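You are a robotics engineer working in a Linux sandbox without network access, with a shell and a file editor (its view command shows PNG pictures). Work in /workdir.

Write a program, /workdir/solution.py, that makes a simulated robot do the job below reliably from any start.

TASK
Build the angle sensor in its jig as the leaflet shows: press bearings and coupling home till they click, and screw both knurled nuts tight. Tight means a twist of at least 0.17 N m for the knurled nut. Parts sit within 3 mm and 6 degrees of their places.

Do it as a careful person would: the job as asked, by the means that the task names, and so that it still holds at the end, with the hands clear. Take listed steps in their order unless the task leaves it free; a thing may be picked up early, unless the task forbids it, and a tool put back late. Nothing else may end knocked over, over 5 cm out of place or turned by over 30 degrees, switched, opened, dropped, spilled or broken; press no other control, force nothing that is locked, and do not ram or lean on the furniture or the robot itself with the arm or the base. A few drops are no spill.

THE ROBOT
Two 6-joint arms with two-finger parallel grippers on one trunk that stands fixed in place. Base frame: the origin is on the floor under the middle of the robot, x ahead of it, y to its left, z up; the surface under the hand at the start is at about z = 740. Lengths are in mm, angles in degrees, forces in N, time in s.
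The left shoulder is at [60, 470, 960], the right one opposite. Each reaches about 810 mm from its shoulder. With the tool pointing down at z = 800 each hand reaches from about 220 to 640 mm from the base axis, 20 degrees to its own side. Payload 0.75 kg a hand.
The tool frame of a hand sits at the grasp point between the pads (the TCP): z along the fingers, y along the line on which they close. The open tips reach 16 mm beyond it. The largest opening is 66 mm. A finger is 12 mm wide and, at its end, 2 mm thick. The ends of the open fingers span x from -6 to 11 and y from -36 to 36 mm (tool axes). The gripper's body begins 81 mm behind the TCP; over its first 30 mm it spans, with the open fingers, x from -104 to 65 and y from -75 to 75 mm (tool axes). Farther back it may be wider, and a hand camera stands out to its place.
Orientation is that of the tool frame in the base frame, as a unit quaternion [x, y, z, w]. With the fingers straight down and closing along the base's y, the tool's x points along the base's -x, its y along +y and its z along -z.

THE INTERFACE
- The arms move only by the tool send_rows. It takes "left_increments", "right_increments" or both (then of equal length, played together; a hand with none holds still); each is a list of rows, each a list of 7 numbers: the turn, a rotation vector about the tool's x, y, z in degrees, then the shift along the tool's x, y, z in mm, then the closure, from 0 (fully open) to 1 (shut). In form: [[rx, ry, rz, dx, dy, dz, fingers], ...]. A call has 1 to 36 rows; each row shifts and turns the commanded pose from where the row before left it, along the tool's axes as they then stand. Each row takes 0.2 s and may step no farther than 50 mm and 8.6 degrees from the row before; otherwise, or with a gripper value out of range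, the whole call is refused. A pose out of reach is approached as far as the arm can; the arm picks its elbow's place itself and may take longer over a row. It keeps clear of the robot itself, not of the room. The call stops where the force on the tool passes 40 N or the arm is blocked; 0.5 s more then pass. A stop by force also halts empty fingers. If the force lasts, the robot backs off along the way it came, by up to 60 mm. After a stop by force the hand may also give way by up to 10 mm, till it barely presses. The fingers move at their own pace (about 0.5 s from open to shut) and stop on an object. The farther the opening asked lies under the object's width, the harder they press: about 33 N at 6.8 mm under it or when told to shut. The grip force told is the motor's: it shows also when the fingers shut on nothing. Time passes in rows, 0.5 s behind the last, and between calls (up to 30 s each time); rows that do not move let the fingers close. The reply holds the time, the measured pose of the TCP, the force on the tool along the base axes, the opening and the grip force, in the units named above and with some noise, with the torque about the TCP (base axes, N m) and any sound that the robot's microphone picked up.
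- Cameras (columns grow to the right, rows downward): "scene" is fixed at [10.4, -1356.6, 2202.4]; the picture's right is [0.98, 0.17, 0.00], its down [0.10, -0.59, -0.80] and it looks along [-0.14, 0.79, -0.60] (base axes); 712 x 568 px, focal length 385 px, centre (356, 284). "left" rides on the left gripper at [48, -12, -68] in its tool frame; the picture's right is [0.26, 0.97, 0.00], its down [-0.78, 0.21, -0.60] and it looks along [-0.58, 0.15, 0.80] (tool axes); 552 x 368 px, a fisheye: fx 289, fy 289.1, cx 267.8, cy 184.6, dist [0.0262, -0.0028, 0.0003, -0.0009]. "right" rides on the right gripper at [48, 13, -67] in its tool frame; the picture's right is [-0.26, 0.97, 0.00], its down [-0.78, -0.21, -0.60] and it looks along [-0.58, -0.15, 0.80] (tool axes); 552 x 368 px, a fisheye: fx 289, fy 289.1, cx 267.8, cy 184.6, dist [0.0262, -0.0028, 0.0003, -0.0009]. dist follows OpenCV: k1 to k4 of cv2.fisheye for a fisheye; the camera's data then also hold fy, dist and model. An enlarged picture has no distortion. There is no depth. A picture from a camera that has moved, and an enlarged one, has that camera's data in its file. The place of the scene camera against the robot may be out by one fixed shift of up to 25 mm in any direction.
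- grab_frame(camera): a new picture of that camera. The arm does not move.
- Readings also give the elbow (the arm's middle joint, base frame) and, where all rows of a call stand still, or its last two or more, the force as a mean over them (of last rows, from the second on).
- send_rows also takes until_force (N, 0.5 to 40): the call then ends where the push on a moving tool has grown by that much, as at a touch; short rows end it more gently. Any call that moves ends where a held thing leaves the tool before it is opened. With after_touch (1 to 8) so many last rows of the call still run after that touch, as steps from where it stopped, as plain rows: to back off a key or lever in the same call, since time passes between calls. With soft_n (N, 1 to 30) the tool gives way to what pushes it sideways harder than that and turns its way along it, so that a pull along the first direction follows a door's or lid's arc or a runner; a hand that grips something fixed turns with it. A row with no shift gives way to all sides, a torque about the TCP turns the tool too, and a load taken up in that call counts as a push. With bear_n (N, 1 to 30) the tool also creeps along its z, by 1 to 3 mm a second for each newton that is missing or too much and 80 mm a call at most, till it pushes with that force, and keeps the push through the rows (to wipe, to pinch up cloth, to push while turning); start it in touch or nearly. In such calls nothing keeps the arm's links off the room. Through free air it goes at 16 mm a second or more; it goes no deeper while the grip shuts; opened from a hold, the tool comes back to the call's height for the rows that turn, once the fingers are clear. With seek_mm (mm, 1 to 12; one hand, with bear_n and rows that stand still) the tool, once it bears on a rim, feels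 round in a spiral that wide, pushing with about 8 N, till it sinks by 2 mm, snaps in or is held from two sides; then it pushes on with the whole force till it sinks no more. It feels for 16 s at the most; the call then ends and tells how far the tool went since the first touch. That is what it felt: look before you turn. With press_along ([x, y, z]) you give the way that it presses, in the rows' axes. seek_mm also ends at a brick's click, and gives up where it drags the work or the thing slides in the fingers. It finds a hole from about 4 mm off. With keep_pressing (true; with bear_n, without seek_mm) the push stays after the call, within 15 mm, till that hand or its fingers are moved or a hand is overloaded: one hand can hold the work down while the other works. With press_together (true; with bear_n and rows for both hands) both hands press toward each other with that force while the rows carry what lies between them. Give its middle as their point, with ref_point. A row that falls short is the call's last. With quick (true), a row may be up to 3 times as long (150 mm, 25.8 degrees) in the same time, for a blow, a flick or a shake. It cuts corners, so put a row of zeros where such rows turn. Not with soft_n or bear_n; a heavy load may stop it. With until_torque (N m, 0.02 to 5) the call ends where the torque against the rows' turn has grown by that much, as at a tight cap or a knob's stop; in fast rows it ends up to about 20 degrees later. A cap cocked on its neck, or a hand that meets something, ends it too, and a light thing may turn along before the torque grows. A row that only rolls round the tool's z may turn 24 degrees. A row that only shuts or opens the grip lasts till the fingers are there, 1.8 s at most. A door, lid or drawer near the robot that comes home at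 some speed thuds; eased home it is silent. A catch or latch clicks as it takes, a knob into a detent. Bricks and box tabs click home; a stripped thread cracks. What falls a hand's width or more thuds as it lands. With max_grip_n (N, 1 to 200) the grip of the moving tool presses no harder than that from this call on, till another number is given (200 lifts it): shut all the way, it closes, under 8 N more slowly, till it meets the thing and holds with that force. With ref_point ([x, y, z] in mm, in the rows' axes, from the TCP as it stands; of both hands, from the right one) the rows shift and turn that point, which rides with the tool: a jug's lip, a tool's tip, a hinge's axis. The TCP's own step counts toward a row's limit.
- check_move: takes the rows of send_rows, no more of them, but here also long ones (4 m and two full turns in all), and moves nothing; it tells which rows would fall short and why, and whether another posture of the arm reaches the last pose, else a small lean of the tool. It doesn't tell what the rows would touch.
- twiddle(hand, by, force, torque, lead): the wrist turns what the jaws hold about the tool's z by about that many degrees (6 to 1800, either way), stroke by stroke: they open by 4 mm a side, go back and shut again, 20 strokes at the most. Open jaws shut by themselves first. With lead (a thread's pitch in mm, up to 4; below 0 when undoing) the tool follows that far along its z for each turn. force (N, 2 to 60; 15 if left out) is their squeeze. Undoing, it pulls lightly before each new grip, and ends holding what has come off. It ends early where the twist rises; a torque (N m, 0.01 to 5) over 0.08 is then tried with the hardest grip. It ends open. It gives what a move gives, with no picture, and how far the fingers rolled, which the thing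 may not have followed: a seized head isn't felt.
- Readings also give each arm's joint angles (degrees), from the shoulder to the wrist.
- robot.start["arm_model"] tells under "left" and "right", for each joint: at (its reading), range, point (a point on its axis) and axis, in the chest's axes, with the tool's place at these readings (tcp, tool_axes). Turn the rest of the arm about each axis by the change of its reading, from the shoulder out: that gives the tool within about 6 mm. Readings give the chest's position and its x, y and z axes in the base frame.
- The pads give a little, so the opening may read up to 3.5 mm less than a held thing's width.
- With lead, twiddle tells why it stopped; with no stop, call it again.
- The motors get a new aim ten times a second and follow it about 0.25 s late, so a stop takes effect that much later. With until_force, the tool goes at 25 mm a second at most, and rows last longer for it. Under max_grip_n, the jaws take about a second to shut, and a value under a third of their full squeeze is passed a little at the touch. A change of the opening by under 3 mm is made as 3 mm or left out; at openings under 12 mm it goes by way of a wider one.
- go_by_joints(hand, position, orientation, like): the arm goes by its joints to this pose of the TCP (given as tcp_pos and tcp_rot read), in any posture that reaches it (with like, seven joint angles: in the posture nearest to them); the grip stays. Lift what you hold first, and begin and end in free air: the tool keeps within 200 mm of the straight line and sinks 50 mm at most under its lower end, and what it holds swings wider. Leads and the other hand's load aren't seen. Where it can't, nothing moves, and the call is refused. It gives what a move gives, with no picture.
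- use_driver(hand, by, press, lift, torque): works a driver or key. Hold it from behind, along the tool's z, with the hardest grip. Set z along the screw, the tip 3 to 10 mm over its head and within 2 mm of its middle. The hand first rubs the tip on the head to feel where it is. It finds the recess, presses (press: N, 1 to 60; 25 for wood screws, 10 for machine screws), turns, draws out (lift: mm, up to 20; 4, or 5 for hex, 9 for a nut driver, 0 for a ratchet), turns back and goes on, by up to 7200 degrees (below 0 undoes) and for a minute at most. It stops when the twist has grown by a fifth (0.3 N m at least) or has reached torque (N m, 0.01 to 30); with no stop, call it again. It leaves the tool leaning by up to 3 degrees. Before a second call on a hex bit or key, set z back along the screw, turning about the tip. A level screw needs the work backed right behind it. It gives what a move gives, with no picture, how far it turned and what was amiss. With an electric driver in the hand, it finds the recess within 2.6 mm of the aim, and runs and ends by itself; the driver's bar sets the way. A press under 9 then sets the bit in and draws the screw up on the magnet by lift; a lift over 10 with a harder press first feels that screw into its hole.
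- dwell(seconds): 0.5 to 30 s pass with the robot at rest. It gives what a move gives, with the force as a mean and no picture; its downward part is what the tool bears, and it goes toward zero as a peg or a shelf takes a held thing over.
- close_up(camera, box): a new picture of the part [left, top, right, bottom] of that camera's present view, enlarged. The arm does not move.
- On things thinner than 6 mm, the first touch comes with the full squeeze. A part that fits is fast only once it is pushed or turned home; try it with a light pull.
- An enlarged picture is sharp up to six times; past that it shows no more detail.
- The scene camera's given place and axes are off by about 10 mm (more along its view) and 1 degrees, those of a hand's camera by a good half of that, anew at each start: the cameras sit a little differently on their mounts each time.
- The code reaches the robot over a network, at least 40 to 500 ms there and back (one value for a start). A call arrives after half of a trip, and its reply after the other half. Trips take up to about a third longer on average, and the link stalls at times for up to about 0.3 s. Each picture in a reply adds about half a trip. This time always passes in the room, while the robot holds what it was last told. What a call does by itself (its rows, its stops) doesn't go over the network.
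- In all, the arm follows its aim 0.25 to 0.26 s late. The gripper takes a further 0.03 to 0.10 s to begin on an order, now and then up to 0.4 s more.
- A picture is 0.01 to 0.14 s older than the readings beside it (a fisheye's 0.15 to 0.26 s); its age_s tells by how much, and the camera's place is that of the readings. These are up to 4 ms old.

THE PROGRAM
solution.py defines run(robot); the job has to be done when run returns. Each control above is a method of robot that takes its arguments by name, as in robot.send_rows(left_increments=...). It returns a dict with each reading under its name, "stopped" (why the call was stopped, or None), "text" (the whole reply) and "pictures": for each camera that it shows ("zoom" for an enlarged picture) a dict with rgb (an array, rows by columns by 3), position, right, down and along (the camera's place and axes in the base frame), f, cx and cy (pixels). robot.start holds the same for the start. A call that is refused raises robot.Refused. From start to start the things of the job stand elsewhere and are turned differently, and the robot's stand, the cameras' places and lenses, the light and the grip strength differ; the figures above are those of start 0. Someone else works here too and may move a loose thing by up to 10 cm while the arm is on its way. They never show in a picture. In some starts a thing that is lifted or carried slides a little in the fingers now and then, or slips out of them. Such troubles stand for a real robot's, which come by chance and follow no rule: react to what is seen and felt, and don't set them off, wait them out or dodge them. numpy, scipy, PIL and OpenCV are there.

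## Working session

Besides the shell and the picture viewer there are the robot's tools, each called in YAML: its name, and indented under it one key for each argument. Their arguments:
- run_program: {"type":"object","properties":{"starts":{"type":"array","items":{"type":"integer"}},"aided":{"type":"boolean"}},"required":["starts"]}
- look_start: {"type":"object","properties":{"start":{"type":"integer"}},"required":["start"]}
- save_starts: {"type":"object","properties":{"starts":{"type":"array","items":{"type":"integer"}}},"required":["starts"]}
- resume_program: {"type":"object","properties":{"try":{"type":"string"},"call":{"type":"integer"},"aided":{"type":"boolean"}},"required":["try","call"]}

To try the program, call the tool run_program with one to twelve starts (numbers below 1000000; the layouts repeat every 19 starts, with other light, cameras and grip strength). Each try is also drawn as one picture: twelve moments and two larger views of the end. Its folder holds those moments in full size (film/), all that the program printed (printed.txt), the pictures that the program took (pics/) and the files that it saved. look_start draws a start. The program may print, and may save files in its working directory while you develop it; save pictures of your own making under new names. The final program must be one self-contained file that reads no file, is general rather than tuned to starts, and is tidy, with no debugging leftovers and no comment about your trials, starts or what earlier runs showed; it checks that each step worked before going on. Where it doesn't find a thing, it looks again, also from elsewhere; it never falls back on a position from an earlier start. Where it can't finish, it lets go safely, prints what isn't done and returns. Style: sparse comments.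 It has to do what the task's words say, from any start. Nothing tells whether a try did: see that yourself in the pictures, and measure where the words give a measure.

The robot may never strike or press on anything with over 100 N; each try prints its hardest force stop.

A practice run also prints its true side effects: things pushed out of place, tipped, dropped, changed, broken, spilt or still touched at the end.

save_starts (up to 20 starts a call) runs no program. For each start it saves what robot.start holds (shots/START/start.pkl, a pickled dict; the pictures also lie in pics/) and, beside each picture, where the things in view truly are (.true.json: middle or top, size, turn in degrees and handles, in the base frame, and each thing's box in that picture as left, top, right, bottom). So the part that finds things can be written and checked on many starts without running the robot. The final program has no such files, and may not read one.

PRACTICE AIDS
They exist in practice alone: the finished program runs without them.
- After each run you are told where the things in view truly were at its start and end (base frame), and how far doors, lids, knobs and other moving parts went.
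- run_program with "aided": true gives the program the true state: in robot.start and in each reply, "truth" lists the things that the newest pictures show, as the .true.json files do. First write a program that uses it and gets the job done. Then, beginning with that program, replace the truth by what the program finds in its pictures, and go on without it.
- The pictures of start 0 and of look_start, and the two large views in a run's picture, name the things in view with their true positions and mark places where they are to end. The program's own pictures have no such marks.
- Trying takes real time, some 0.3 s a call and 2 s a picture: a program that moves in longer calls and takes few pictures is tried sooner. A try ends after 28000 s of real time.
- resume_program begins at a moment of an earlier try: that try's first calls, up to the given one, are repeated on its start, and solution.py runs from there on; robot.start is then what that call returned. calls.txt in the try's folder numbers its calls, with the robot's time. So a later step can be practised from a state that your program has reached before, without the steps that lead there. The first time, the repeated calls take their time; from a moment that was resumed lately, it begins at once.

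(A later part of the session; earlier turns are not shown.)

View /workdir/pics/a.png

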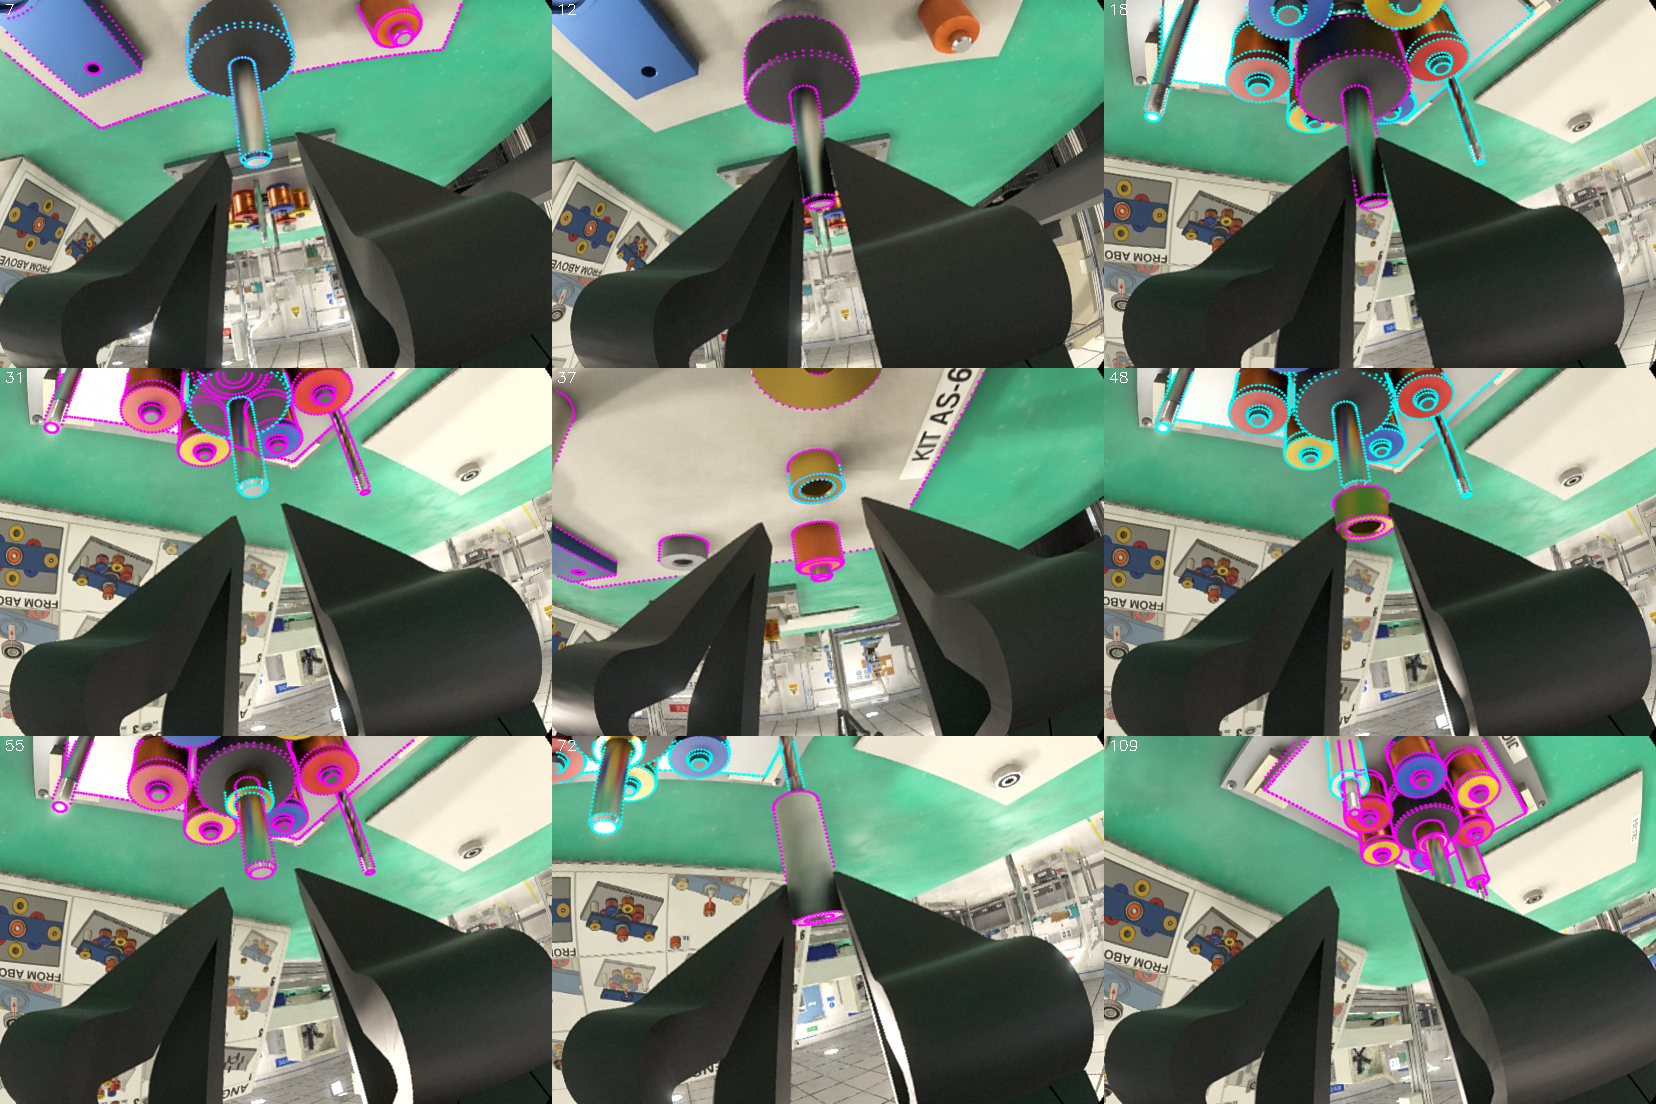

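```bash
cd /workdir; ls; wc -l *.py; cat mk.sh o.sh; cat vis.py
```

```text
arm.py
c3.py
dbg.py
dev.py
e.py
e1.py
e2.py
e3.py
e4.py
e5.py
e6.py
e7.py
e8.py
e9.py
exlib.py
hand.py
k1.py
k2.py
k3.py
k4.py
kin.py
lay.py
lib.py
mk.sh
mont.py
mv.py
o.sh
old
p1.py
p2.py
parts.py
pics
plan.py
q1.py
q2.py
q3.py
q4.py
q5.py
q6.py
q7.py
q8.py
runs
sh.py
shots
solution.py
start0
t1.pkl
t1.py
t2.pkl
t2.py
t3.py
task.py
vis.py
x.py
   114 arm.py
    31 c3.py
    48 dbg.py
    44 dev.py
     8 e.py
    11 e1.py
    12 e2.py
    10 e3.py
    17 e4.py
     9 e5.py
    13 e6.py
    14 e7.py
    20 e8.py
    14 e9.py
    44 exlib.py
   214 hand.py
    23 k1.py
     7 k2.py
    13 k3.py
     9 k4.py
    35 kin.py
    18 lay.py
    45 lib.py
    16 mont.py
     8 mv.py
    11 p1.py
    20 p2.py
    74 parts.py
    35 plan.py
     6 q1.py
    26 q2.py
     6 q3.py
    23 q4.py
     8 q5.py
    20 q6.py
    20 q7.py
    12 q8.py
     4 sh.py
  1120 solution.py
    34 t1.py
    21 t2.py
    24 t3.py
   287 task.py
   342 vis.py
     2 x.py
  2892 total
cat vis.py parts.py arm.py hand.py plan.py dev.py x.py task.py $1 > solution.py
cat runs/$1*/out.txt | sed 's/\] \[ *[0-9.]* .*\]$//' | grep -v 'load share 0.[5-9]\|sight.*share 0.[5-9].*odd [0-9]\.\|shut\|down t' | cut -c1-160 | tail -${2:-100}
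import copy

import cv2
import numpy as np
from scipy.spatial import ConvexHull
from scipy.spatial.transform import Rotation as Rot


def rot(v):
    return cv2.Rodrigues(np.asarray(v, float))[0]


def rotvec(R):
    return Rot.from_matrix(R).as_rotvec()


def pose(p=(0, 0, 0), R=None):
    T = np.eye(4)
    T[:3, 3] = p
    if R is not None:
        T[:3, :3] = R
    return T


def inv(T):
    return pose(-T[:3, :3].T @ T[:3, 3], T[:3, :3].T)


def apply(T, P):
    return np.asarray(P, float) @ T[:3, :3].T + T[:3, 3]


def yawed(p, yaw):
    return pose(p, rot([0, 0, np.radians(yaw)]))


def twist(x, centre=(0, 0, 0)):
    """Shift x[:3] (mm) and turn x[3:] (degrees) about a centre."""
    R = rot(np.radians(x[3:]))
    return pose(centre - R @ centre + x[:3], R)


def untwist(T, centre=(0, 0, 0)):
    return np.r_[apply(T, centre) - centre, np.degrees(rotvec(T[:3, :3]))]


class View:
    """One picture and its lens."""

    def __init__(self, pic):
        self.rgb = pic['rgb']
        self.img = cv2.GaussianBlur(self.rgb.astype(np.float32), (0, 0), 0.7)
        self.h, self.w = self.rgb.shape[:2]
        self.f, self.c = pic['f'], np.array([pic['cx'], pic['cy']]) - 0.5
        self.dist = pic.get('dist') if pic.get('model') == 'fisheye' else None
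        axes = np.array([pic['right'], pic['down'], pic['along']], float).T
        self.read = pose(pic['position'], Rot.from_matrix(axes).as_matrix())
        self.maps = None

    def halved(self):
        small = copy.copy(self)
        small.img = cv2.resize(self.img, (self.w // 2, self.h // 2), interpolation=cv2.INTER_AREA)
        small.h, small.w = small.img.shape[:2]
        small.f, small.c, small.maps = self.f / 2, (self.c - 0.5) / 2, None
        return small

    def bend(self, a):
        k, b = self.dist, a * a
        return a * (1 + b * (k[0] + b * (k[1] + b * (k[2] + b * k[3]))))

    def project(self, P):
        if self.dist is None:
            return self.c + self.f * P[..., :2] / np.maximum(P[..., 2:], 1e-3)
        r = np.maximum(np.hypot(P[..., 0], P[..., 1]), 1e-9)
        a = np.minimum(np.arctan2(r, P[..., 2]), 1.5)
        return self.c + (self.f * self.bend(a) / r)[..., None] * P[..., :2]

    def rays(self, uv):
        d = (np.asarray(uv, float) - self.c) / self.f
        r = np.maximum(np.linalg.norm(d, axis=-1), 1e-9)
        a = np.arctan(r) if self.dist is None else r.copy()
        if self.dist is not None:
            for _ in range(6):
                a += r - self.bend(a)
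        return np.concatenate([d * (np.sin(a) / r)[..., None], np.cos(a)[..., None]], -1)

    def inside(self, uv, margin=2):
        return ((uv >= margin) & (uv <= np.array([self.w, self.h]) - 1 - margin)).all(-1)

    def sample(self, uv):
        uv = np.asarray(uv, np.float32)
        flat = uv.reshape(len(uv), -1, 2)
        out = cv2.remap(self.img, flat, None, cv2.INTER_LINEAR, borderMode=cv2.BORDER_REPLICATE)
        return out.reshape(uv.shape[:-1] + (3,))


class Shape:
    """A rigid thing made of upright turned bodies and boxes, with the edges that a camera sees on it."""

    def __init__(self):
        self.points, self.tangents, self.steps = [], [], []
        self.flanks, self.cones, self.hulls = [], [], []

    def circle(self, r, z, at=(0, 0)):
        n = 24 if r < 7 else 48
        a = np.arange(n) * 2 * np.pi / n
        c, s = np.cos(a), np.sin(a)
        self.points.append(np.c_[at[0] + r * c, at[1] + r * s, np.full(n, z)])
        self.tangents.append(np.c_[-s, c, 0 * a])
        self.steps.append(np.full(n, 2 * np.pi * r / n))
        return self

    def line(self, a, b, n=None):
        a, b = np.array(a, float), np.array(b, float)
        size = np.linalg.norm(b - a)
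        n = n or max(3, int(size / 3))
        self.points.append(a + (np.arange(n)[:, None] + 0.5) / n * (b - a))
        self.tangents.append(np.tile((b - a) / size, (n, 1)))
        self.steps.append(np.full(n, size / n))
        return self

    def turned(self, profile, at=(0, 0), rims=None):
        for (r0, z0), (r1, z1) in zip(profile, profile[1:]):
            if z1 > z0:
                self.cones.append((*at, r0, z0, r1, z1))
                if z1 - z0 > 2.5 and abs(r1 - r0) < 0.2 * (z1 - z0):
                    self.flanks.append((*at, r0, z0, r1, z1))
        for i, (r, z) in enumerate(profile):
            if rims is None or i in rims:
                self.circle(r, z, at)
        return self

    def box(self, low, high, edges=True):
        (x0, y0, z0), (x1, y1, z1) = low, high
        self.hulls.append(np.c_[np.r_[np.eye(3), -np.eye(3)], np.r_[-np.array(high), low]])
        corners = [(x0, y0), (x1, y0), (x1, y1), (x0, y1)]
        for a, b in zip(corners, corners[1:] + corners[:1]) if edges else ():
            self.line((*a, z1), (*b, z1)).line((*a, z0), (*b, z0))
        return self

    def solid(self, corners):
        self.hulls.append(np.unique(ConvexHull(corners).equations.round(6), axis=0))
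        return self

    def edges(self, eye):
        """Points, tangents and spacings of all edges, with the outlines seen from eye."""
        P, D, S = list(self.points), list(self.tangents), list(self.steps)
        for x, y, r0, z0, r1, z1 in self.flanks:
            n = max(3, int((z1 - z0) / 1.5 + 0.3))
            t = (np.arange(n)[:, None] + 0.5) / n
            far = max(np.hypot(eye[0] - x, eye[1] - y), r0 + 1e-3)
            for side in (-1, 1):
                a = np.arctan2(eye[1] - y, eye[0] - x) + side * np.arccos(r0 / far)
                low, high = (np.array([x + r * np.cos(a), y + r * np.sin(a), z]) for r, z in ((r0, z0), (r1, z1)))
                P.append(low + t * (high - low))
                D.append(np.tile((high - low) / np.linalg.norm(high - low), (n, 1)))
                S.append(np.full(n, (z1 - z0) / n))
        return np.concatenate(P), np.concatenate(D), np.concatenate(S)

    def distance(self, P):
        """Rough distance of points that come from above; whatever lies lower than all of them is left out."""
        floor, gaps = P[:, 2].min() + 0.5, [99.0]
        for H in self.hulls:
            H = H[H[:, 2] > -0.5]
            if -H[H[:, 2].argmax(), 3] > floor:
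                gaps.append((P @ H[:, :3].T + H[:, 3]).max(1).min())
        for x, y, r0, _, r1, top in self.cones:
            if top > floor:
                gaps.append(np.maximum(np.hypot(P[:, 0] - x, P[:, 1] - y) - max(r0, r1), P[:, 2] - top).min())
        return min(gaps)

    def hides(self, eye, P, slack=-0.15):
        """Whether the shape, grown by slack, lies between eye and each point."""
        d = P - eye
        hit = np.zeros(len(P), bool)
        for H in self.hulls:
            k = d @ H[:, :3].T
            t = -(H[:, :3] @ eye + H[:, 3] - slack) / np.where(np.abs(k) < 1e-9, 1e-9, k)
            hit |= np.where(k < 0, t, 0).max(1).clip(0) < np.where(k >= 0, t, 1).min(1).clip(None, 1)
        if self.cones:
            x, y, r0, z0, r1, z1 = np.array(self.cones).T[:, :, None]
            dz = np.where(np.abs(d[:, 2]) < 1e-6, 1e-6, d[:, 2])
            ta, tb = (z0 - slack - eye[2]) / dz, (z1 + slack - eye[2]) / dz
            t0, t1 = np.minimum(ta, tb).clip(0), np.maximum(ta, tb).clip(None, 1)
            ex, ey, slope = eye[0] - x, eye[1] - y, (r1 - r0) / (z1 - z0)
            re, rd = r0 + slack + slope * (eye[2] - z0), slope * dz
            a = d[:, 0] ** 2 + d[:, 1] ** 2 - rd ** 2
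            b = ex * d[:, 0] + ey * d[:, 1] - re * rd
            c = ex ** 2 + ey ** 2 - re ** 2
            mid = np.clip(-b / np.maximum(a, 1e-9), t0, np.maximum(t0, t1))
            gap = np.min([a * t * t + 2 * b * t + c for t in (t0, t1, mid)], 0)
            hit |= ((t0 < t1) & (gap < 0)).any(0)
        return hit


def hidden(eye, P, things, slack):
    out = np.zeros(len(P), bool)
    for shape, T in things:
        B = inv(T)
        out |= shape.hides(apply(B, eye), apply(B, P), slack)
    return out


def seen_edges(view, things, blockers, spacing=3.0):
    """Visible edge points of things, in the camera's frame, with picture normals and weights."""
    eye, found = np.zeros(3), []
    for shape, T in things:
        P, D, S = shape.edges(inv(T)[:3, 3])
        found.append((apply(T, P), D @ T[:3, :3].T, S))
    P, D, S = map(np.concatenate, zip(*found))
    uv = view.project(P)
    index = np.flatnonzero(view.inside(uv, 4) & (P[:, 2] > 5))
    index = index[~hidden(eye, P[index], things, -0.15)]
    index = index[~hidden(eye, P[index], blockers, 0.8)]
    P, uv = P[index], uv[index]
    along = (view.project(P + 0.01 * D[index]) - uv) * 100
    size = np.maximum(np.linalg.norm(along, axis=1), 1e-9)
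    normal = np.c_[along[:, 1], -along[:, 0]] / size[:, None]
    return P, uv, normal, np.minimum(1, size * S[index] / spacing), index


def edge_profiles(view, uv, normal, reach):
    """Contrast across each edge point at whole-pixel offsets from -reach to reach."""
    across = np.arange(-reach - 1, reach + 2)[None, :, None, None] * normal[:, None, None]
    along = np.array([-1.5, 0, 1.5])[None, None, :, None] * (normal[:, ::-1] * [-1, 1])[:, None, None]
    patch = view.sample(uv[:, None, None] + across + along)
    line = patch.mean(2)
    step = np.linalg.norm(line[:, 2:] - line[:, :-2], axis=-1)
    skew = np.linalg.norm(patch[:, 1:-1, 2] - patch[:, 1:-1, 0], axis=-1) / 1.5
    return step, skew, line[:, 1:-1].mean(-1)


def edge_peaks(view, uv, normal, reach, count=4):
    """Offsets and strengths (0 to 1) of the clearest edges across each point."""
    g, skew, light = edge_profiles(view, uv, normal, reach + 1)
    a, b, c = g[:, :-2], g[:, 1:-1], g[:, 2:]
    clear = np.maximum(b - 1.5 * skew[:, 1:-1], 0) / (8 + 0.15 * light[:, 1:-1])
    strength = np.where((b > a) & (b >= c), clear ** 2 / (1 + clear ** 2), 0)
    offset = np.arange(-reach, reach + 1) + 0.5 * (a - c) / np.minimum(a - 2 * b + c, -1e-6)
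    best = np.argsort(-strength, 1)[:, :count]
    return np.take_along_axis(offset, best, 1).clip(-99, 99), np.take_along_axis(strength, best, 1)


def soft_match(shift, offset, strength, sigma):
    """Residual and weight of each edge point, shared among the edges near it."""
    r = offset - shift[:, None]
    w = strength * np.exp(-0.5 * (r / sigma) ** 2)
    total = w.sum(1)
    return (w * r).sum(1) / np.maximum(total, 1e-9), total / (total + 0.15)


def fit(views, things, T, spread, centre=(0, 0, 0), blockers=(), reach=8, prior=None):
    """Refines T, the pose of things in the camera's frame, on the pictures' edges.

    spread is the doubt of the prior pose in mm and degrees along the things' axes, about centre.
    Returns the pose, the share of edges that were found, and the doubt that is left."""
    prior = T if prior is None else prior
    spread = np.asarray(spread, float)
    W = np.diag(spread ** -2.0) if spread.ndim == 1 else np.linalg.inv(spread)
    centre = np.asarray(centre, float)
    share, H = 0.0, W
    for span in [reach] + [r for r in (10, 5) if r < reach] + [3]:
        rows = []
        for view in views:
            P, uv, normal, weight, _ = seen_edges(view, [(s, T @ B) for s, B in things], blockers)
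            if len(P):
                local = apply(inv(T), P)
                J = np.stack([((view.project(apply(T @ twist(x, centre), local)) - uv) * normal).sum(1) * 100
                              for x in np.eye(6) / 100], 1)
                rows.append((J, weight, *edge_peaks(view, uv, normal, span)))
        if not rows:
            break
        J, weight, offset, strength = map(np.concatenate, zip(*rows))
        x, x0 = np.zeros(6), untwist(inv(T) @ prior, centre)
        for sigma in np.geomspace(span / 2, max(0.7, span / 5), 8):
            r, w = soft_match(J @ x, offset, strength, sigma)
            gain = w * weight / (6 * sigma ** 2)
            H = J.T @ (J * gain[:, None]) + W
            x += np.linalg.solve(H, J.T @ (gain * r) + W @ (x0 - x))
        T = T @ twist(x, centre)
        share = (w * weight).sum() / (weight.sum() + 10)
    return T, share, np.linalg.inv(H)


def edge_maps(view):
    """How much each pixel looks like an edge, for eight directions."""
    gx, gy = (cv2.Sobel(view.img, -1, *d, scale=0.25) for d in ((1, 0), (0, 1)))
    floor = 8 + 0.15 * view.img.mean(2)
    maps = []
    for a in np.arange(8) * np.pi / 8:
        c, s = np.cos(a), np.sin(a)
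        clear = np.linalg.norm(gx * c + gy * s, axis=2) - 1.5 * np.linalg.norm(gy * c - gx * s, axis=2)
        clear = (clear.clip(0) / floor).astype(np.float32) ** 2
        m = cv2.GaussianBlur(cv2.dilate(clear / (1 + clear), np.ones((3, 3))), (0, 0), 1.2)
        maps.append(np.pad(m - cv2.blur(m, (25, 25)), 1))
    return np.array(maps)


def outline(view, things, T, blockers, count):
    """A fair sample of the visible edge points, and the direction of each in the picture."""
    P, _, normal, weight, _ = seen_edges(view, [(s, T @ B) for s, B in things], blockers)
    if len(P) < 10:
        return None, None
    pick = np.searchsorted(np.cumsum(weight), (np.arange(count) + 0.5) / count * weight.sum())
    return P[pick], np.round(np.arctan2(normal[pick, 1], normal[pick, 0]) / np.pi * 8).astype(int) % 8


def likeness(view, P, way):
    """How well each set of points lies on edges of the picture."""
    if view.maps is None:
        view.maps = edge_maps(view)
    at = np.rint(view.project(P)).astype(int) + 1
    return view.maps[way, at[..., 1].clip(0, view.h + 1), at[..., 0].clip(0, view.w + 1)].mean(1)


def search(view, things, T, turns, shifts, blockers=(), keep=3, count=300):
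    """The likeliest of the poses that these turns and shifts, in the camera's frame, make of T."""
    P, way = outline(view, things, T, blockers, count)
    if P is None:
        return [T]
    score = [likeness(view, P @ turns[i:i + 1000].transpose(0, 2, 1) + shifts[i:i + 1000, None], way)
             for i in range(0, len(turns), 1000)]
    best, seen = [], []
    for i in np.argsort(-np.concatenate(score))[:300]:
        at = view.project(P @ turns[i].T + shifts[i])
        if all(np.linalg.norm(at - other, axis=1).mean() > 6 for other in seen):
            seen.append(at)
            best.append(pose(shifts[i], turns[i]) @ T)
        if len(best) == keep:
            break
    return best


def lattice(*axes):
    return np.stack(np.meshgrid(*axes, indexing='ij'), -1).reshape(-1, len(axes))


def swing(view, things, T, blockers=(), reach=40, keep=3):
    """The likeliest poses that a turn of the camera by up to reach pixels would give."""
    grid = np.arange(-reach, reach + 1, 2.0) / view.f
    turns = Rot.from_rotvec(lattice(grid, grid, [0])).as_matrix()
    return search(view, things, T, turns, np.zeros((len(turns), 3)), blockers, keep)
```

```bash
cd /workdir; cat parts.py arm.py
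```

```text
# Heights are measured from a fixture's working face: the top of a tray or of the stator plate.
TABLE_Z, TRAY_Z, PLATE_Z = 740.0, 746.0, 760.0
TRAY_SIZE = {'coil tray': (105, 110), 'kit tray': (115, 120)}
POLES = [(36 * np.cos(a), 36 * np.sin(a)) for a in np.radians(np.arange(0, 360, 60))]
STUDS = [(0.0, 64.0), (0.0, -64.0)]


def finger_shape(side):
    flip = np.array([1, side, 1])
    a, b = np.array([8.49, 0.11, 16]), np.array([-1.4, 0, 15.76])
    inner, outer, back = np.array([[17.32, 4.89, -30], [17.58, 22.1, -30], [-17.63, 4.45, -30]])
    apex, thick = np.array([2.2, 1.87, -1.7]), np.array([0, 1.51, 0])
    s = Shape()
    for p, q, n in ((a, b, 14), (a, inner, 50), (a + thick, a + thick + 0.8 * (outer - a - thick), 40),
                    (b, back, 50), (apex, (-7.78, 4.59, -30), 25), (apex, (7.8, 4.68, -30), 25)):
        s.line(p * flip, q * flip, n)
    s.solid(np.array([a, b, a + thick, b + thick, inner, outer, back, back + [0, 17, 0]]) * flip)
    root = ((17.5, -36), (25, -41), (29.5, -47.6), (27, -54), (20, -58), (-27, -55), (-28, -47), (-21, -30), (16, -30))
    return s.solid(np.array([(x, y, z) for x, z in root for y in (6.5, 25)]) * flip)


FINGERS = {side: finger_shape(side) for side in (-1, 1)}


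def fingers(gap):
    return [(shape, pose((0, side * gap / 2, 0))) for side, shape in FINGERS.items()]


def slab(a, b, low, chamfer):
    s = Shape().box((-a, -b, low), (a, b, -chamfer))
    s.box((chamfer - a, chamfer - b, -chamfer), (a - chamfer, b - chamfer, 0), edges=False)
    corners = [((a - chamfer) * i, (b - chamfer) * j, 0) for i, j in ((1, 1), (1, -1), (-1, -1), (-1, 1))]
    for p, q in zip(corners, corners[1:] + corners[:1]):
        s.line(p, q, 50)
    return s


def plate_shape():
    s = slab(56, 78, -12, 1.5)
    for at in POLES:
        s.turned([(4.86, 0), (4.86, 27.7), (3.45, 30)], at)
    for at in STUDS:
        s.turned([(2.8, 0), (2.8, 57.8), (2, 59.3)], at, rims=(0, 2))
    return s.turned([(18.95, 0), (18.95, 4)]).circle(16.14, 4)


def bridge_shape():
    s = Shape().box((-19.8, -78, 0), (19.8, 78, 8)).turned([(19, 8), (19, 12)]).circle(16.1, 12).circle(6.5, 8)
    for at in STUDS:
        s.circle(3.75, 8, at)
    return s


SHAPES = {
    'coil': Shape().turned([(12.95, 0), (12.95, 4), (12.5, 4), (12.5, 22), (12.95, 22), (12.95, 26)],
                           rims=(0, 1, 4, 5)).circle(5.33, 26),
    'bearing': Shape().turned([(15, 0.65), (15, 8.35), (14.3, 9)]).circle(11.87, 9).circle(7.85, 9).circle(5.04, 9),
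    'nut': Shape().turned([(6, 0), (6, 4), (12.6, 4), (12.6, 14)], rims=(0, 2, 3)).circle(3.2, 14),
    'collar': Shape().turned([(9, 0), (9, 10)]).circle(6.05, 10),
    'pillar': Shape().turned([(8, 0), (8, 42)]).circle(4.5, 42).circle(3.4, 40.8),
    'coupling': Shape().turned([(12, 0), (12, 19), (11, 20), (5, 20), (5, 25), (4, 26)]),
    'rotor': Shape().turned([(4.85, 0), (4.85, 10), (20.55, 10), (20.55, 28), (19.55, 29), (4.85, 29), (4.85, 68.5),
                             (3.8, 70)], rims=(2, 3, 4, 5, 6, 7)),
    'bridge': bridge_shape(),
    'plate': plate_shape(),
    'coil tray': slab(*TRAY_SIZE['coil tray'], -6, 1),
    'kit tray': slab(*TRAY_SIZE['kit tray'], -6, 1).turned([(13, 0), (13, 10)], (5, 70), rims=(0,)),
}
TRAYS = {
    'coil tray': [('coil', (x, y, 0)) for x in (-58, 4) for y in (-68, 0, 68)]
    + [('bearing', (68, y, 0)) for y in (-40, 40)],
    'kit tray': [('nut', (-65, -88, 0)), ('nut', (-65, -32, 0)), ('collar', (-65, 20, 0)), ('coupling', (-65, 78, 0)),
                 ('pillar', (5, -85, 0)), ('pillar', (5, -30, 0)), ('rotor', (5, 70, 3)), ('bridge', (75, 0, 0))],
}
def tool_pose(p, heading, tilt):
    """The tool leaning by tilt from straight down, its fingers pointing toward heading."""
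    return pose(p, rot([0, 0, np.radians(heading)]) @ np.diag([-1.0, 1, -1]) @ rot([0, -np.radians(tilt), 0]))


def between(A, B, step=30.0, turn=6.0):
    """Evenly spaced poses on the straight way from A (left out) to B."""
    shift, spin = B[:3, 3] - A[:3, 3], rotvec(B[:3, :3] @ A[:3, :3].T)
    n = max(1, int(np.ceil(max(np.linalg.norm(shift) / step, np.degrees(np.linalg.norm(spin)) / turn))))
    return [pose(A[:3, 3] + shift * t, rot(spin * t) @ A[:3, :3]) for t in np.arange(1, n + 1) / n]


class Chain:
    """Kinematics of one arm in the base frame."""
    USED = [0, 1, 3, 4, 5, 6]
    STIFFNESS = np.array([155, 300, 300, 40, 155, 40]) * 1000.0

    def __init__(self, start, side):
        model = start['arm_model'][side]
        chest = pose(start['chest position'], Rot.from_matrix(np.array(start['chest axes']).T).as_matrix())
        self.rest, self.range = np.radians(model['at'])[self.USED], np.radians(model['range'])[self.USED]
        self.points = apply(chest, model['point'])[self.USED]
        axes = (np.array(model['axis']) @ chest[:3, :3].T)[self.USED]
        self.axes = axes / np.linalg.norm(axes, axis=1)[:, None]
        self.tip = chest @ pose(model['tcp'], Rot.from_matrix(np.array(model['tool_axes']).T).as_matrix())

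    def links(self, q):
        """Tool pose, Jacobian and joint places."""
        T, P, A = np.eye(4), np.zeros((6, 3)), np.zeros((6, 3))
        for i, (p, a, d) in enumerate(zip(self.points, self.axes, q - self.rest)):
            P[i], A[i], R = apply(T, p), T[:3, :3] @ a, rot(a * d)
            T = T @ pose(p - R @ p, R)
        T = T @ self.tip
        return T, np.vstack([np.cross(A, T[:3, 3] - P).T, A.T]), P

    def fk(self, q):
        return self.links(q)[0]

    def ik(self, T, q):
        q, scale = np.array(q, float), np.array([1, 1, 1, 200, 200, 200])
        for _ in range(40):
            F, J, _ = self.links(q)
            miss = scale * np.r_[T[:3, 3] - F[:3, 3], rotvec(T[:3, :3] @ F[:3, :3].T)]
            if np.abs(miss).max() < 1e-3:
                break
            J = J * scale[:, None]
            step = np.linalg.solve(J.T @ J + np.eye(6), J.T @ miss)
            q += step * min(1, 0.4 / np.abs(step).max())
        return q

    def play(self, q):
        """How far each joint's aim has to lie off the joint before it moves down or up."""
        T, _, P = self.links(q)
        elbow, wrist, tip = (np.hypot(*(p - P[1])[:2]) / 1000 for p in (P[2], P[4], T[:3, 3]))
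        upper, fore, hand = elbow + wrist + tip / 2, wrist + tip / 2 - 1.5 * elbow, tip - wrist
        low = [-0.17, -0.723 - 2.027 * upper, -0.213 - 1.091 * fore, -0.205, -0.224 - 1.432 * hand, -0.018]
        high = [0.148, 0.212 - 0.582 * upper, 0.842 - 1.706 * fore, 0.053, 0.13 - 1.432 * hand, 0.225]
        return np.radians(low), np.radians(high)


class Arm:
    """One soft arm: keeps track of its aim and leads its joints through their friction."""

    def __init__(self, robot, side):
        self.robot, self.side, self.chain = robot, side, Chain(robot.start, side)
        self.closure, self.aim, self.bias = 0.0, None, np.zeros(6)
        self.read(robot.start)

    def read(self, reply):
        self.reply, side = reply, self.side
        self.tcp = pose(reply[side + '_tcp_pos'], Rot.from_quat(reply[side + '_tcp_rot']).as_matrix())
        self.q = self.chain.ik(self.tcp, np.radians(reply[side + '_joint angles'])[Chain.USED])
        self.gap = reply[side + '_grip_width']
        self.force = np.array(reply.get(side + '_mean force', reply[side + '_contact_force']))
        self.torque = np.array(reply[side + '_torque'])

    def jump(self, T):
        """Goes to a pose through free air, which also makes the aim known."""
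        self.read(self.robot.go_by_joints(hand=self.side, position=T[:3, 3].tolist(),
                                          orientation=Rot.from_matrix(T[:3, :3]).as_quat().tolist()))
        self.aim, self.bias = self.chain.ik(T, self.q), np.zeros(6)

    def send(self, aims, closures=None, **options):
        rows, T = [], self.chain.fk(self.aim)
        for aim, closure in zip(aims, closures or [self.closure] * len(aims)):
            for U in between(T, self.chain.fk(aim), 48, 8.4):
                D, T = inv(T) @ U, U
                rows.append(np.r_[np.degrees(rotvec(D[:3, :3])), D[:3, 3], closure].round(6).tolist())
            self.aim, self.closure = aim, closure
        for i in range(0, len(rows), 36):
            self.read(self.robot.send_rows(**{self.side + '_increments': rows[i:i + 36]}, **options))

    def follow(self, path, learn=0.5, closures=None, **options):
        """Moves through these joint angles."""
        aims, lean = [], np.zeros(6)
        for last, q in zip([self.q] + path, path):
            low, high = self.chain.play(q)
            lean = np.clip(lean + (q - last) / np.radians(0.04), -1, 1)
            lead = self.bias + (high + low) / 2 + lean * (high - low) / 2
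            aims += [q + lead] if aims else [last + lead, q + lead]
        self.send(aims + aims[-1:], closures and closures[:1] + closures + closures[-1:], **options)
        self.bias += learn * (path[-1] - self.q).clip(-0.01, 0.01)

    def bearing_down(self, q, force, point):
        """The aim under which a point of the tool pushes straight down and not along the surface."""
        T, J, _ = self.chain.links(q)
        push = np.array([0, 0, -force])
        bend = J.T @ np.r_[push, np.cross(T[:3, :3] @ point, push)] / Chain.STIFFNESS
        low, high = self.chain.play(q)
        return q + self.bias + (high + low) / 2 + np.clip(bend / 0.004, -1, 1) * (high - low) / 2 + bend

    def relax(self):
        """The aim under which no joint pulls either way."""
        return self.q + self.bias + np.mean(self.chain.play(self.q), 0)
```

```bash
cd /workdir; cat hand.py plan.py
```

```text
def hull_points(corners, spacing):
    """Points spread over the surface of a convex body."""
    corners, points = np.array(corners, float), []
    for a, b, c in corners[ConvexHull(corners).simplices]:
        n = int(max(np.linalg.norm(b - a), np.linalg.norm(c - a)) / spacing * 2) + 1
        points += [a + ((b - a) * i + (c - a) * j) / n for i in range(n + 1) for j in range(n + 1 - i)]
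    points = np.r_[corners, points]
    return points[np.unique(np.rint(points / spacing), axis=0, return_index=True)[1]]


FINGER_POINTS = np.r_[
    hull_points([(x, y, z) for z, xs, ys in ((16, (-1.4, 8.5), (0, 2)), (-14, (-12, 17), (3, 15)))
                 for x in xs for y in ys], 2.2),
    hull_points([(x, y, z) for z, xs, ys in ((-14, (-12, 17), (3, 15)), (-48, (-28, 30), (6, 25)),
                                             (-73, (-20, 20), (6, 30))) for x in xs for y in ys], 5)]
BODY_POINTS = np.r_[hull_points(lattice((-20, 18), (-75, 75), (-73, -100)), 9),
                    hull_points(lattice((18, 64), (-26, 26), (-56, -100)), 6)]


def hand_points(gap):
    finger = FINGER_POINTS + [0, gap / 2, 0]
    return np.r_[finger, finger * [1, -1, 1], BODY_POINTS]


def clearance(points, things):
    return min([99] + [shape.distance(apply(inv(T), points)) for shape, T in things])


class Hand(Arm):
    """An arm with its camera. It learns how its readings err from the fixtures that it sees."""
    DOUBT = [1.5, 0.7, 0.7, 3.5, 1.5, 3] + [0.7, 0.7, 0.7, 0.25, 0.25, 0.2]
    DRIFT = np.array([0.35, 0.35, 0.35, 0.15, 0.15, 0.15])
    PLACE = np.array([30, 30, 3, 0.4, 0.4, 10])

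    def __init__(self, robot, side, tray):
        super().__init__(robot, side)
        self.tray, self.sign = tray, 1 if side == 'left' else -1
        self.slots, self.places = {tray: slice(18, 24), 'plate': slice(24, 30)}, {}
        self.x, self.cov = np.zeros(30), np.diag(np.r_[self.DOUBT, self.DRIFT, self.PLACE, self.PLACE] ** 2)
        self.mount = inv(self.tcp) @ View(robot.start['pictures'][side]).read
        self.in_camera, self.last_look, self.load = inv(self.mount), self.tcp, None

    def tool_at(self, q, x=None):
        x = self.x if x is None else x
        return self.chain.fk(q + np.radians(x[:6])) @ twist(x[6:12] + x[12:18])

    @property
    def tool(self):
        return self.tool_at(self.q)

    def joints_for(self, T, seed=None):
        offset = np.radians(self.x[:6])
        seed = self.q if seed is None else seed
        return self.chain.ik(T @ inv(twist(self.x[6:12] + self.x[12:18])), seed + offset) - offset

    def posture(self, T):
        """Joint angles for a pose, elbow up and wrist bent down, and how comfortable they are (under 0: not)."""
        shoulder, wrist = self.chain.points[1], apply(T, (0, 0, -200))
        way = wrist - shoulder
        reach = np.linalg.norm(way)
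        if reach > 600:
            return None, (585 - reach) / 2
        q = np.array([-self.sign * np.arctan2(way[1], way[0]), 0.4, 1.5, 0, 1, 0])
        for _ in range(6):
            _, J, P = self.chain.links(q)
            q[:3] += np.linalg.solve(np.cross(J[3:, :3].T, P[4] - P[:3]).T, wrist - P[4]).clip(-0.6, 0.6)
        F, J, P = self.chain.links(q)
        fore, across = (P[4] - P[3]) / np.linalg.norm(P[4] - P[3]), J[3:, 4]
        bend = np.cross(fore, T[:3, 2])
        q[3] = np.arctan2(np.cross(across, bend) @ J[3:, 3], across @ bend)
        q[4] = np.arccos(fore @ T[:3, 2])
        F, J, _ = self.chain.links(q)
        q[5] = rotvec(T[:3, :3] @ F[:3, :3].T) @ J[3:, 5]
        q = self.joints_for(T, q)
        room = np.degrees(np.minimum(q - self.chain.range[:, 0], self.chain.range[:, 1] - q)).min() - 6
        return q, min((585 - reach) / 2, np.degrees(q[4]) - 18, room, 125 - abs(np.degrees(q[3])))

    def line(self, T, step=25.0, turn=6.0, start=None):
        path = [self.q if start is None else start]
        for U in between(self.tool_at(path[0]), T, step, turn):
            path.append(self.joints_for(U, path[-1]))
        return path[1:]

    def move(self, T, step=25.0, **options):
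        self.follow(self.line(T, step), **options)

    def travel(self, T, height):
        """Rises to a height, swings over by the joints, and comes down to T."""
        here, over = self.tool, T.copy()
        here[2, 3], over[2, 3] = max(here[2, 3], height), max(T[2, 3], height)
        path = self.line(here)
        start, end = path[-1], self.joints_for(over, self.posture(T)[0])
        n = int(max(np.abs(end - start).max() / 0.1, np.linalg.norm((over - here)[:3, 3]) / 35)) + 1
        for t in np.arange(1, n + 1) / n:
            q = start + t * (end - start)
            U = self.tool_at(q)
            U[2, 3] = max(U[2, 3], height)
            path.append(self.joints_for(U, q))
        self.follow(path + self.line(T, 20, start=end))

    def settle(self, T, across=0.6, along=1.0, tries=6, point=(0, 0, 0)):
        """Nudges a point of the tool to where T puts it."""
        for _ in range(tries):
            miss = apply(self.tool, point) - apply(T, point)
            if np.hypot(*miss[:2]) < across and abs(miss[2]) < along:
                return True
            self.move(T)
        return False

    def closure_for(self, gap):
        return float(np.clip((65.9 - gap) / 66.7, 0, 1))

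    def grip(self, gap):
        self.send([self.relax()] * 4, [self.closure_for(gap)] * 4)

    def snap(self):
        self.read(self.robot.dwell(seconds=0.5))
        view = View(self.robot.grab_frame(camera=self.side)['pictures'][self.side])
        view.q = self.q
        return view

    def blockers(self, load=True):
        own = fingers(self.gap) + ([self.load] if load and self.load else [])
        return [(shape, self.in_camera @ T) for shape, T in own]

    def find_mount(self, view):
        """Finds where the camera truly sits, from the picture of the open fingers."""
        things, T = fingers(self.gap), inv(self.mount)
        shifts = lattice(np.arange(-14, 14.1, 0.8), np.arange(-14, 14.1, 0.8), np.arange(-21, 22, 3))
        guesses = search(view, things, T, np.tile(np.eye(3), (len(shifts), 1, 1)), shifts, count=150)
        fits = [fit([view], things, G, [8, 8, 8, 0.7, 0.7, 0.7], self.mount[:3, 3], reach=10, prior=T) for G in guesses]
        self.in_camera, share, _ = max(fits, key=lambda f: f[1])
        return share

    def world_in(self, view):
        return self.in_camera @ inv(self.tool_at(view.q))

    def place(self, name, x=None):
        return self.places[name] @ twist((self.x if x is None else x)[self.slots[name]])

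    def scan(self, view, name, things, middle, span):
        """Searches a picture for a fixture that stands anywhere near middle."""
        T = self.world_in(view) @ pose(middle)
        grid = lattice(np.arange(-span[0], span[0] + 1, 7), np.arange(-span[1], span[1] + 1, 7), np.arange(-180, 180, 5))
        turns = T[:3, :3] @ Rot.from_euler('z', grid[:, 2:], degrees=True).as_matrix() @ T[:3, :3].T
        shifts = apply(T, grid * [1, 1, 0]) - turns @ T[:3, 3]
        fits = [fit([view], things, G, [10, 10, 10, 3, 3, 5], blockers=self.blockers(), reach=10)
                for G in search(view.halved(), things, T, turns, shifts, keep=8, count=200)]
        T, share, _ = max(fits, key=lambda f: f[1])
        if share < 0.45:
            return False
        W, slot = inv(self.world_in(view)) @ T, self.slots[name]
        yaw = np.degrees(np.arctan2(W[1, 0], W[0, 0]))
        if name == 'plate' and abs(yaw) > 90:
            T, yaw = T @ yawed((0, 0, 0), 180), yaw + 180
        self.places[name] = yawed((W[0, 3], W[1, 3], middle[2]), yaw)
        self.x[slot], self.cov[slot], self.cov[:, slot] = 0, 0, 0
        self.cov[slot, slot] = np.diag(self.PLACE ** 2)
        return self.sight([view], name, things, T) > 0

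    def sight(self, views, name, things, guess=None, hiding=()):
        """Corrects the arm's model and a fixture's place from pictures. Gives the share of edges found, or 0."""
        q, here = views[0].q, self.chain.fk(views[0].q)
        keep = np.ones(30)
        keep[12:18] = np.exp(-np.linalg.norm(untwist(inv(self.last_look) @ here) * [1, 1, 1, 3, 3, 3]) / 100 - 0.02)
        self.x, self.cov, self.last_look = self.x * keep, self.cov * np.outer(keep, keep), here
        self.cov[12:18, 12:18] += np.diag(self.DRIFT ** 2 * (1 - keep[12:18] ** 2))

        def expect(x):
            return self.in_camera @ inv(self.tool_at(q, x)) @ self.place(name, x)

        prior = expect(self.x)
        J = np.array([untwist(inv(prior) @ expect(self.x + step)) * 100 for step in np.eye(30) / 100]).T
        S = J @ self.cov @ J.T
        blockers = self.blockers() + [(shape, prior @ B) for shape, B in hiding]
        guesses = [prior if guess is None else guess]
        if guess is None and np.trace(S[:3, :3]) > 4:
            guesses += swing(views[0], things, prior, blockers, 40, 3)
        T, share, left = max((fit(views, things, G, S, blockers=blockers, reach=6, prior=prior) for G in guesses),
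                             key=lambda f: f[1])
        change = untwist(inv(prior) @ T)
        odd = change @ np.linalg.solve(S, change)
        print('  sight %s share %.2f odd %.1f' % (name, share, odd), change, np.sqrt(np.diag(left)))  # DEV
        self.robot.note(things=things, T=T, blockers=blockers)  # DEV
        if share < 0.4 or odd > 60:
            return 0
        gain = self.cov @ J.T @ np.linalg.inv(S)
        self.x = self.x + gain @ change
        self.cov = self.cov - gain @ (S - left) @ gain.T
        return share

    def loosen(self, name, shift, turn):
        """Allows for a fixture having been nudged."""
        slot = self.slots[name]
        self.cov[slot, slot] += np.diag(np.array([shift, shift, 0, 0, 0, turn]) ** 2.0)

    def see(self, view, shape, T, spread, others=(), reach=8):
        """Refines a thing's pose in the room. Gives the pose and the share of its edges that were found."""
        W, things = self.world_in(view), [(shape, np.eye(4))]
        blockers = self.blockers() + [(s, W @ B) for s, B in others]
        found, share, left = fit([view], things, W @ T, spread, blockers=blockers, reach=reach)
        self.robot.note(things=things, T=found, blockers=blockers)  # DEV
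        print('  see share %.2f' % share, untwist(inv(W @ T) @ found), np.sqrt(np.diag(left)))  # DEV
        return inv(W) @ found, share

    def see_load(self, view, spread=(1.5, 1.5, 1.5, 4, 4, 2)):
        """Refines how the load sits in the fingers."""
        (shape, held), blockers = self.load, self.blockers(False)
        things = [(shape, np.eye(4))]
        found, share, left = fit([view], things, self.in_camera @ held, spread, inv(held)[:3, 3] + inv(held)[:3, :3] @ CORNER, blockers)
        self.robot.note(things=things, T=found, blockers=blockers)  # DEV
        print('  load share %.2f' % share, untwist(inv(self.in_camera @ held) @ found), np.sqrt(np.diag(left)))  # DEV
        self.load = shape, inv(self.in_camera) @ found
        return share
CORNER = np.array([8.5, 0, 16])
SAFE_Z = 885.0
HEADINGS = np.arange(-180, 180, 5)


def up(height):
    return pose((0, 0, height))


def spin(angle):
    return yawed((0, 0, 0), angle)


def grasp_pose(heading, tilt, low):
    """The tool's pose round an upright part, with the fingers' lowest corner low above the part's foot."""
    T = tool_pose((0, 0, 0), 0, tilt)
    T[:3, 3] = (-1.0, 0, low) - T[:3, :3] @ CORNER
    return spin(heading) @ T


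def merit(hand, T, points, things, rise):
    """How well a pose suits the arm and how much room it leaves round the hand; under 0 it won't do."""
    comfort = hand.posture(T)[1]
    if comfort > 0:
        comfort = min(comfort, hand.posture(up(rise) @ T)[1] + 4)
    if comfort <= 0:
        return comfort - 20
    room = clearance(apply(T, points), things)
    return room if room < 0 else min(room, comfort / 2, 5) + 0.3 * min(room, 8) + 0.1 * min(comfort, 25)


def merits(hand, place, tilt, low, gap, things, rise=45):
    """The merit of each heading round a part that stands at place."""
    points = hand_points(gap)
    return np.array([merit(hand, place @ grasp_pose(h, tilt, low), points, things, rise) for h in HEADINGS])
```

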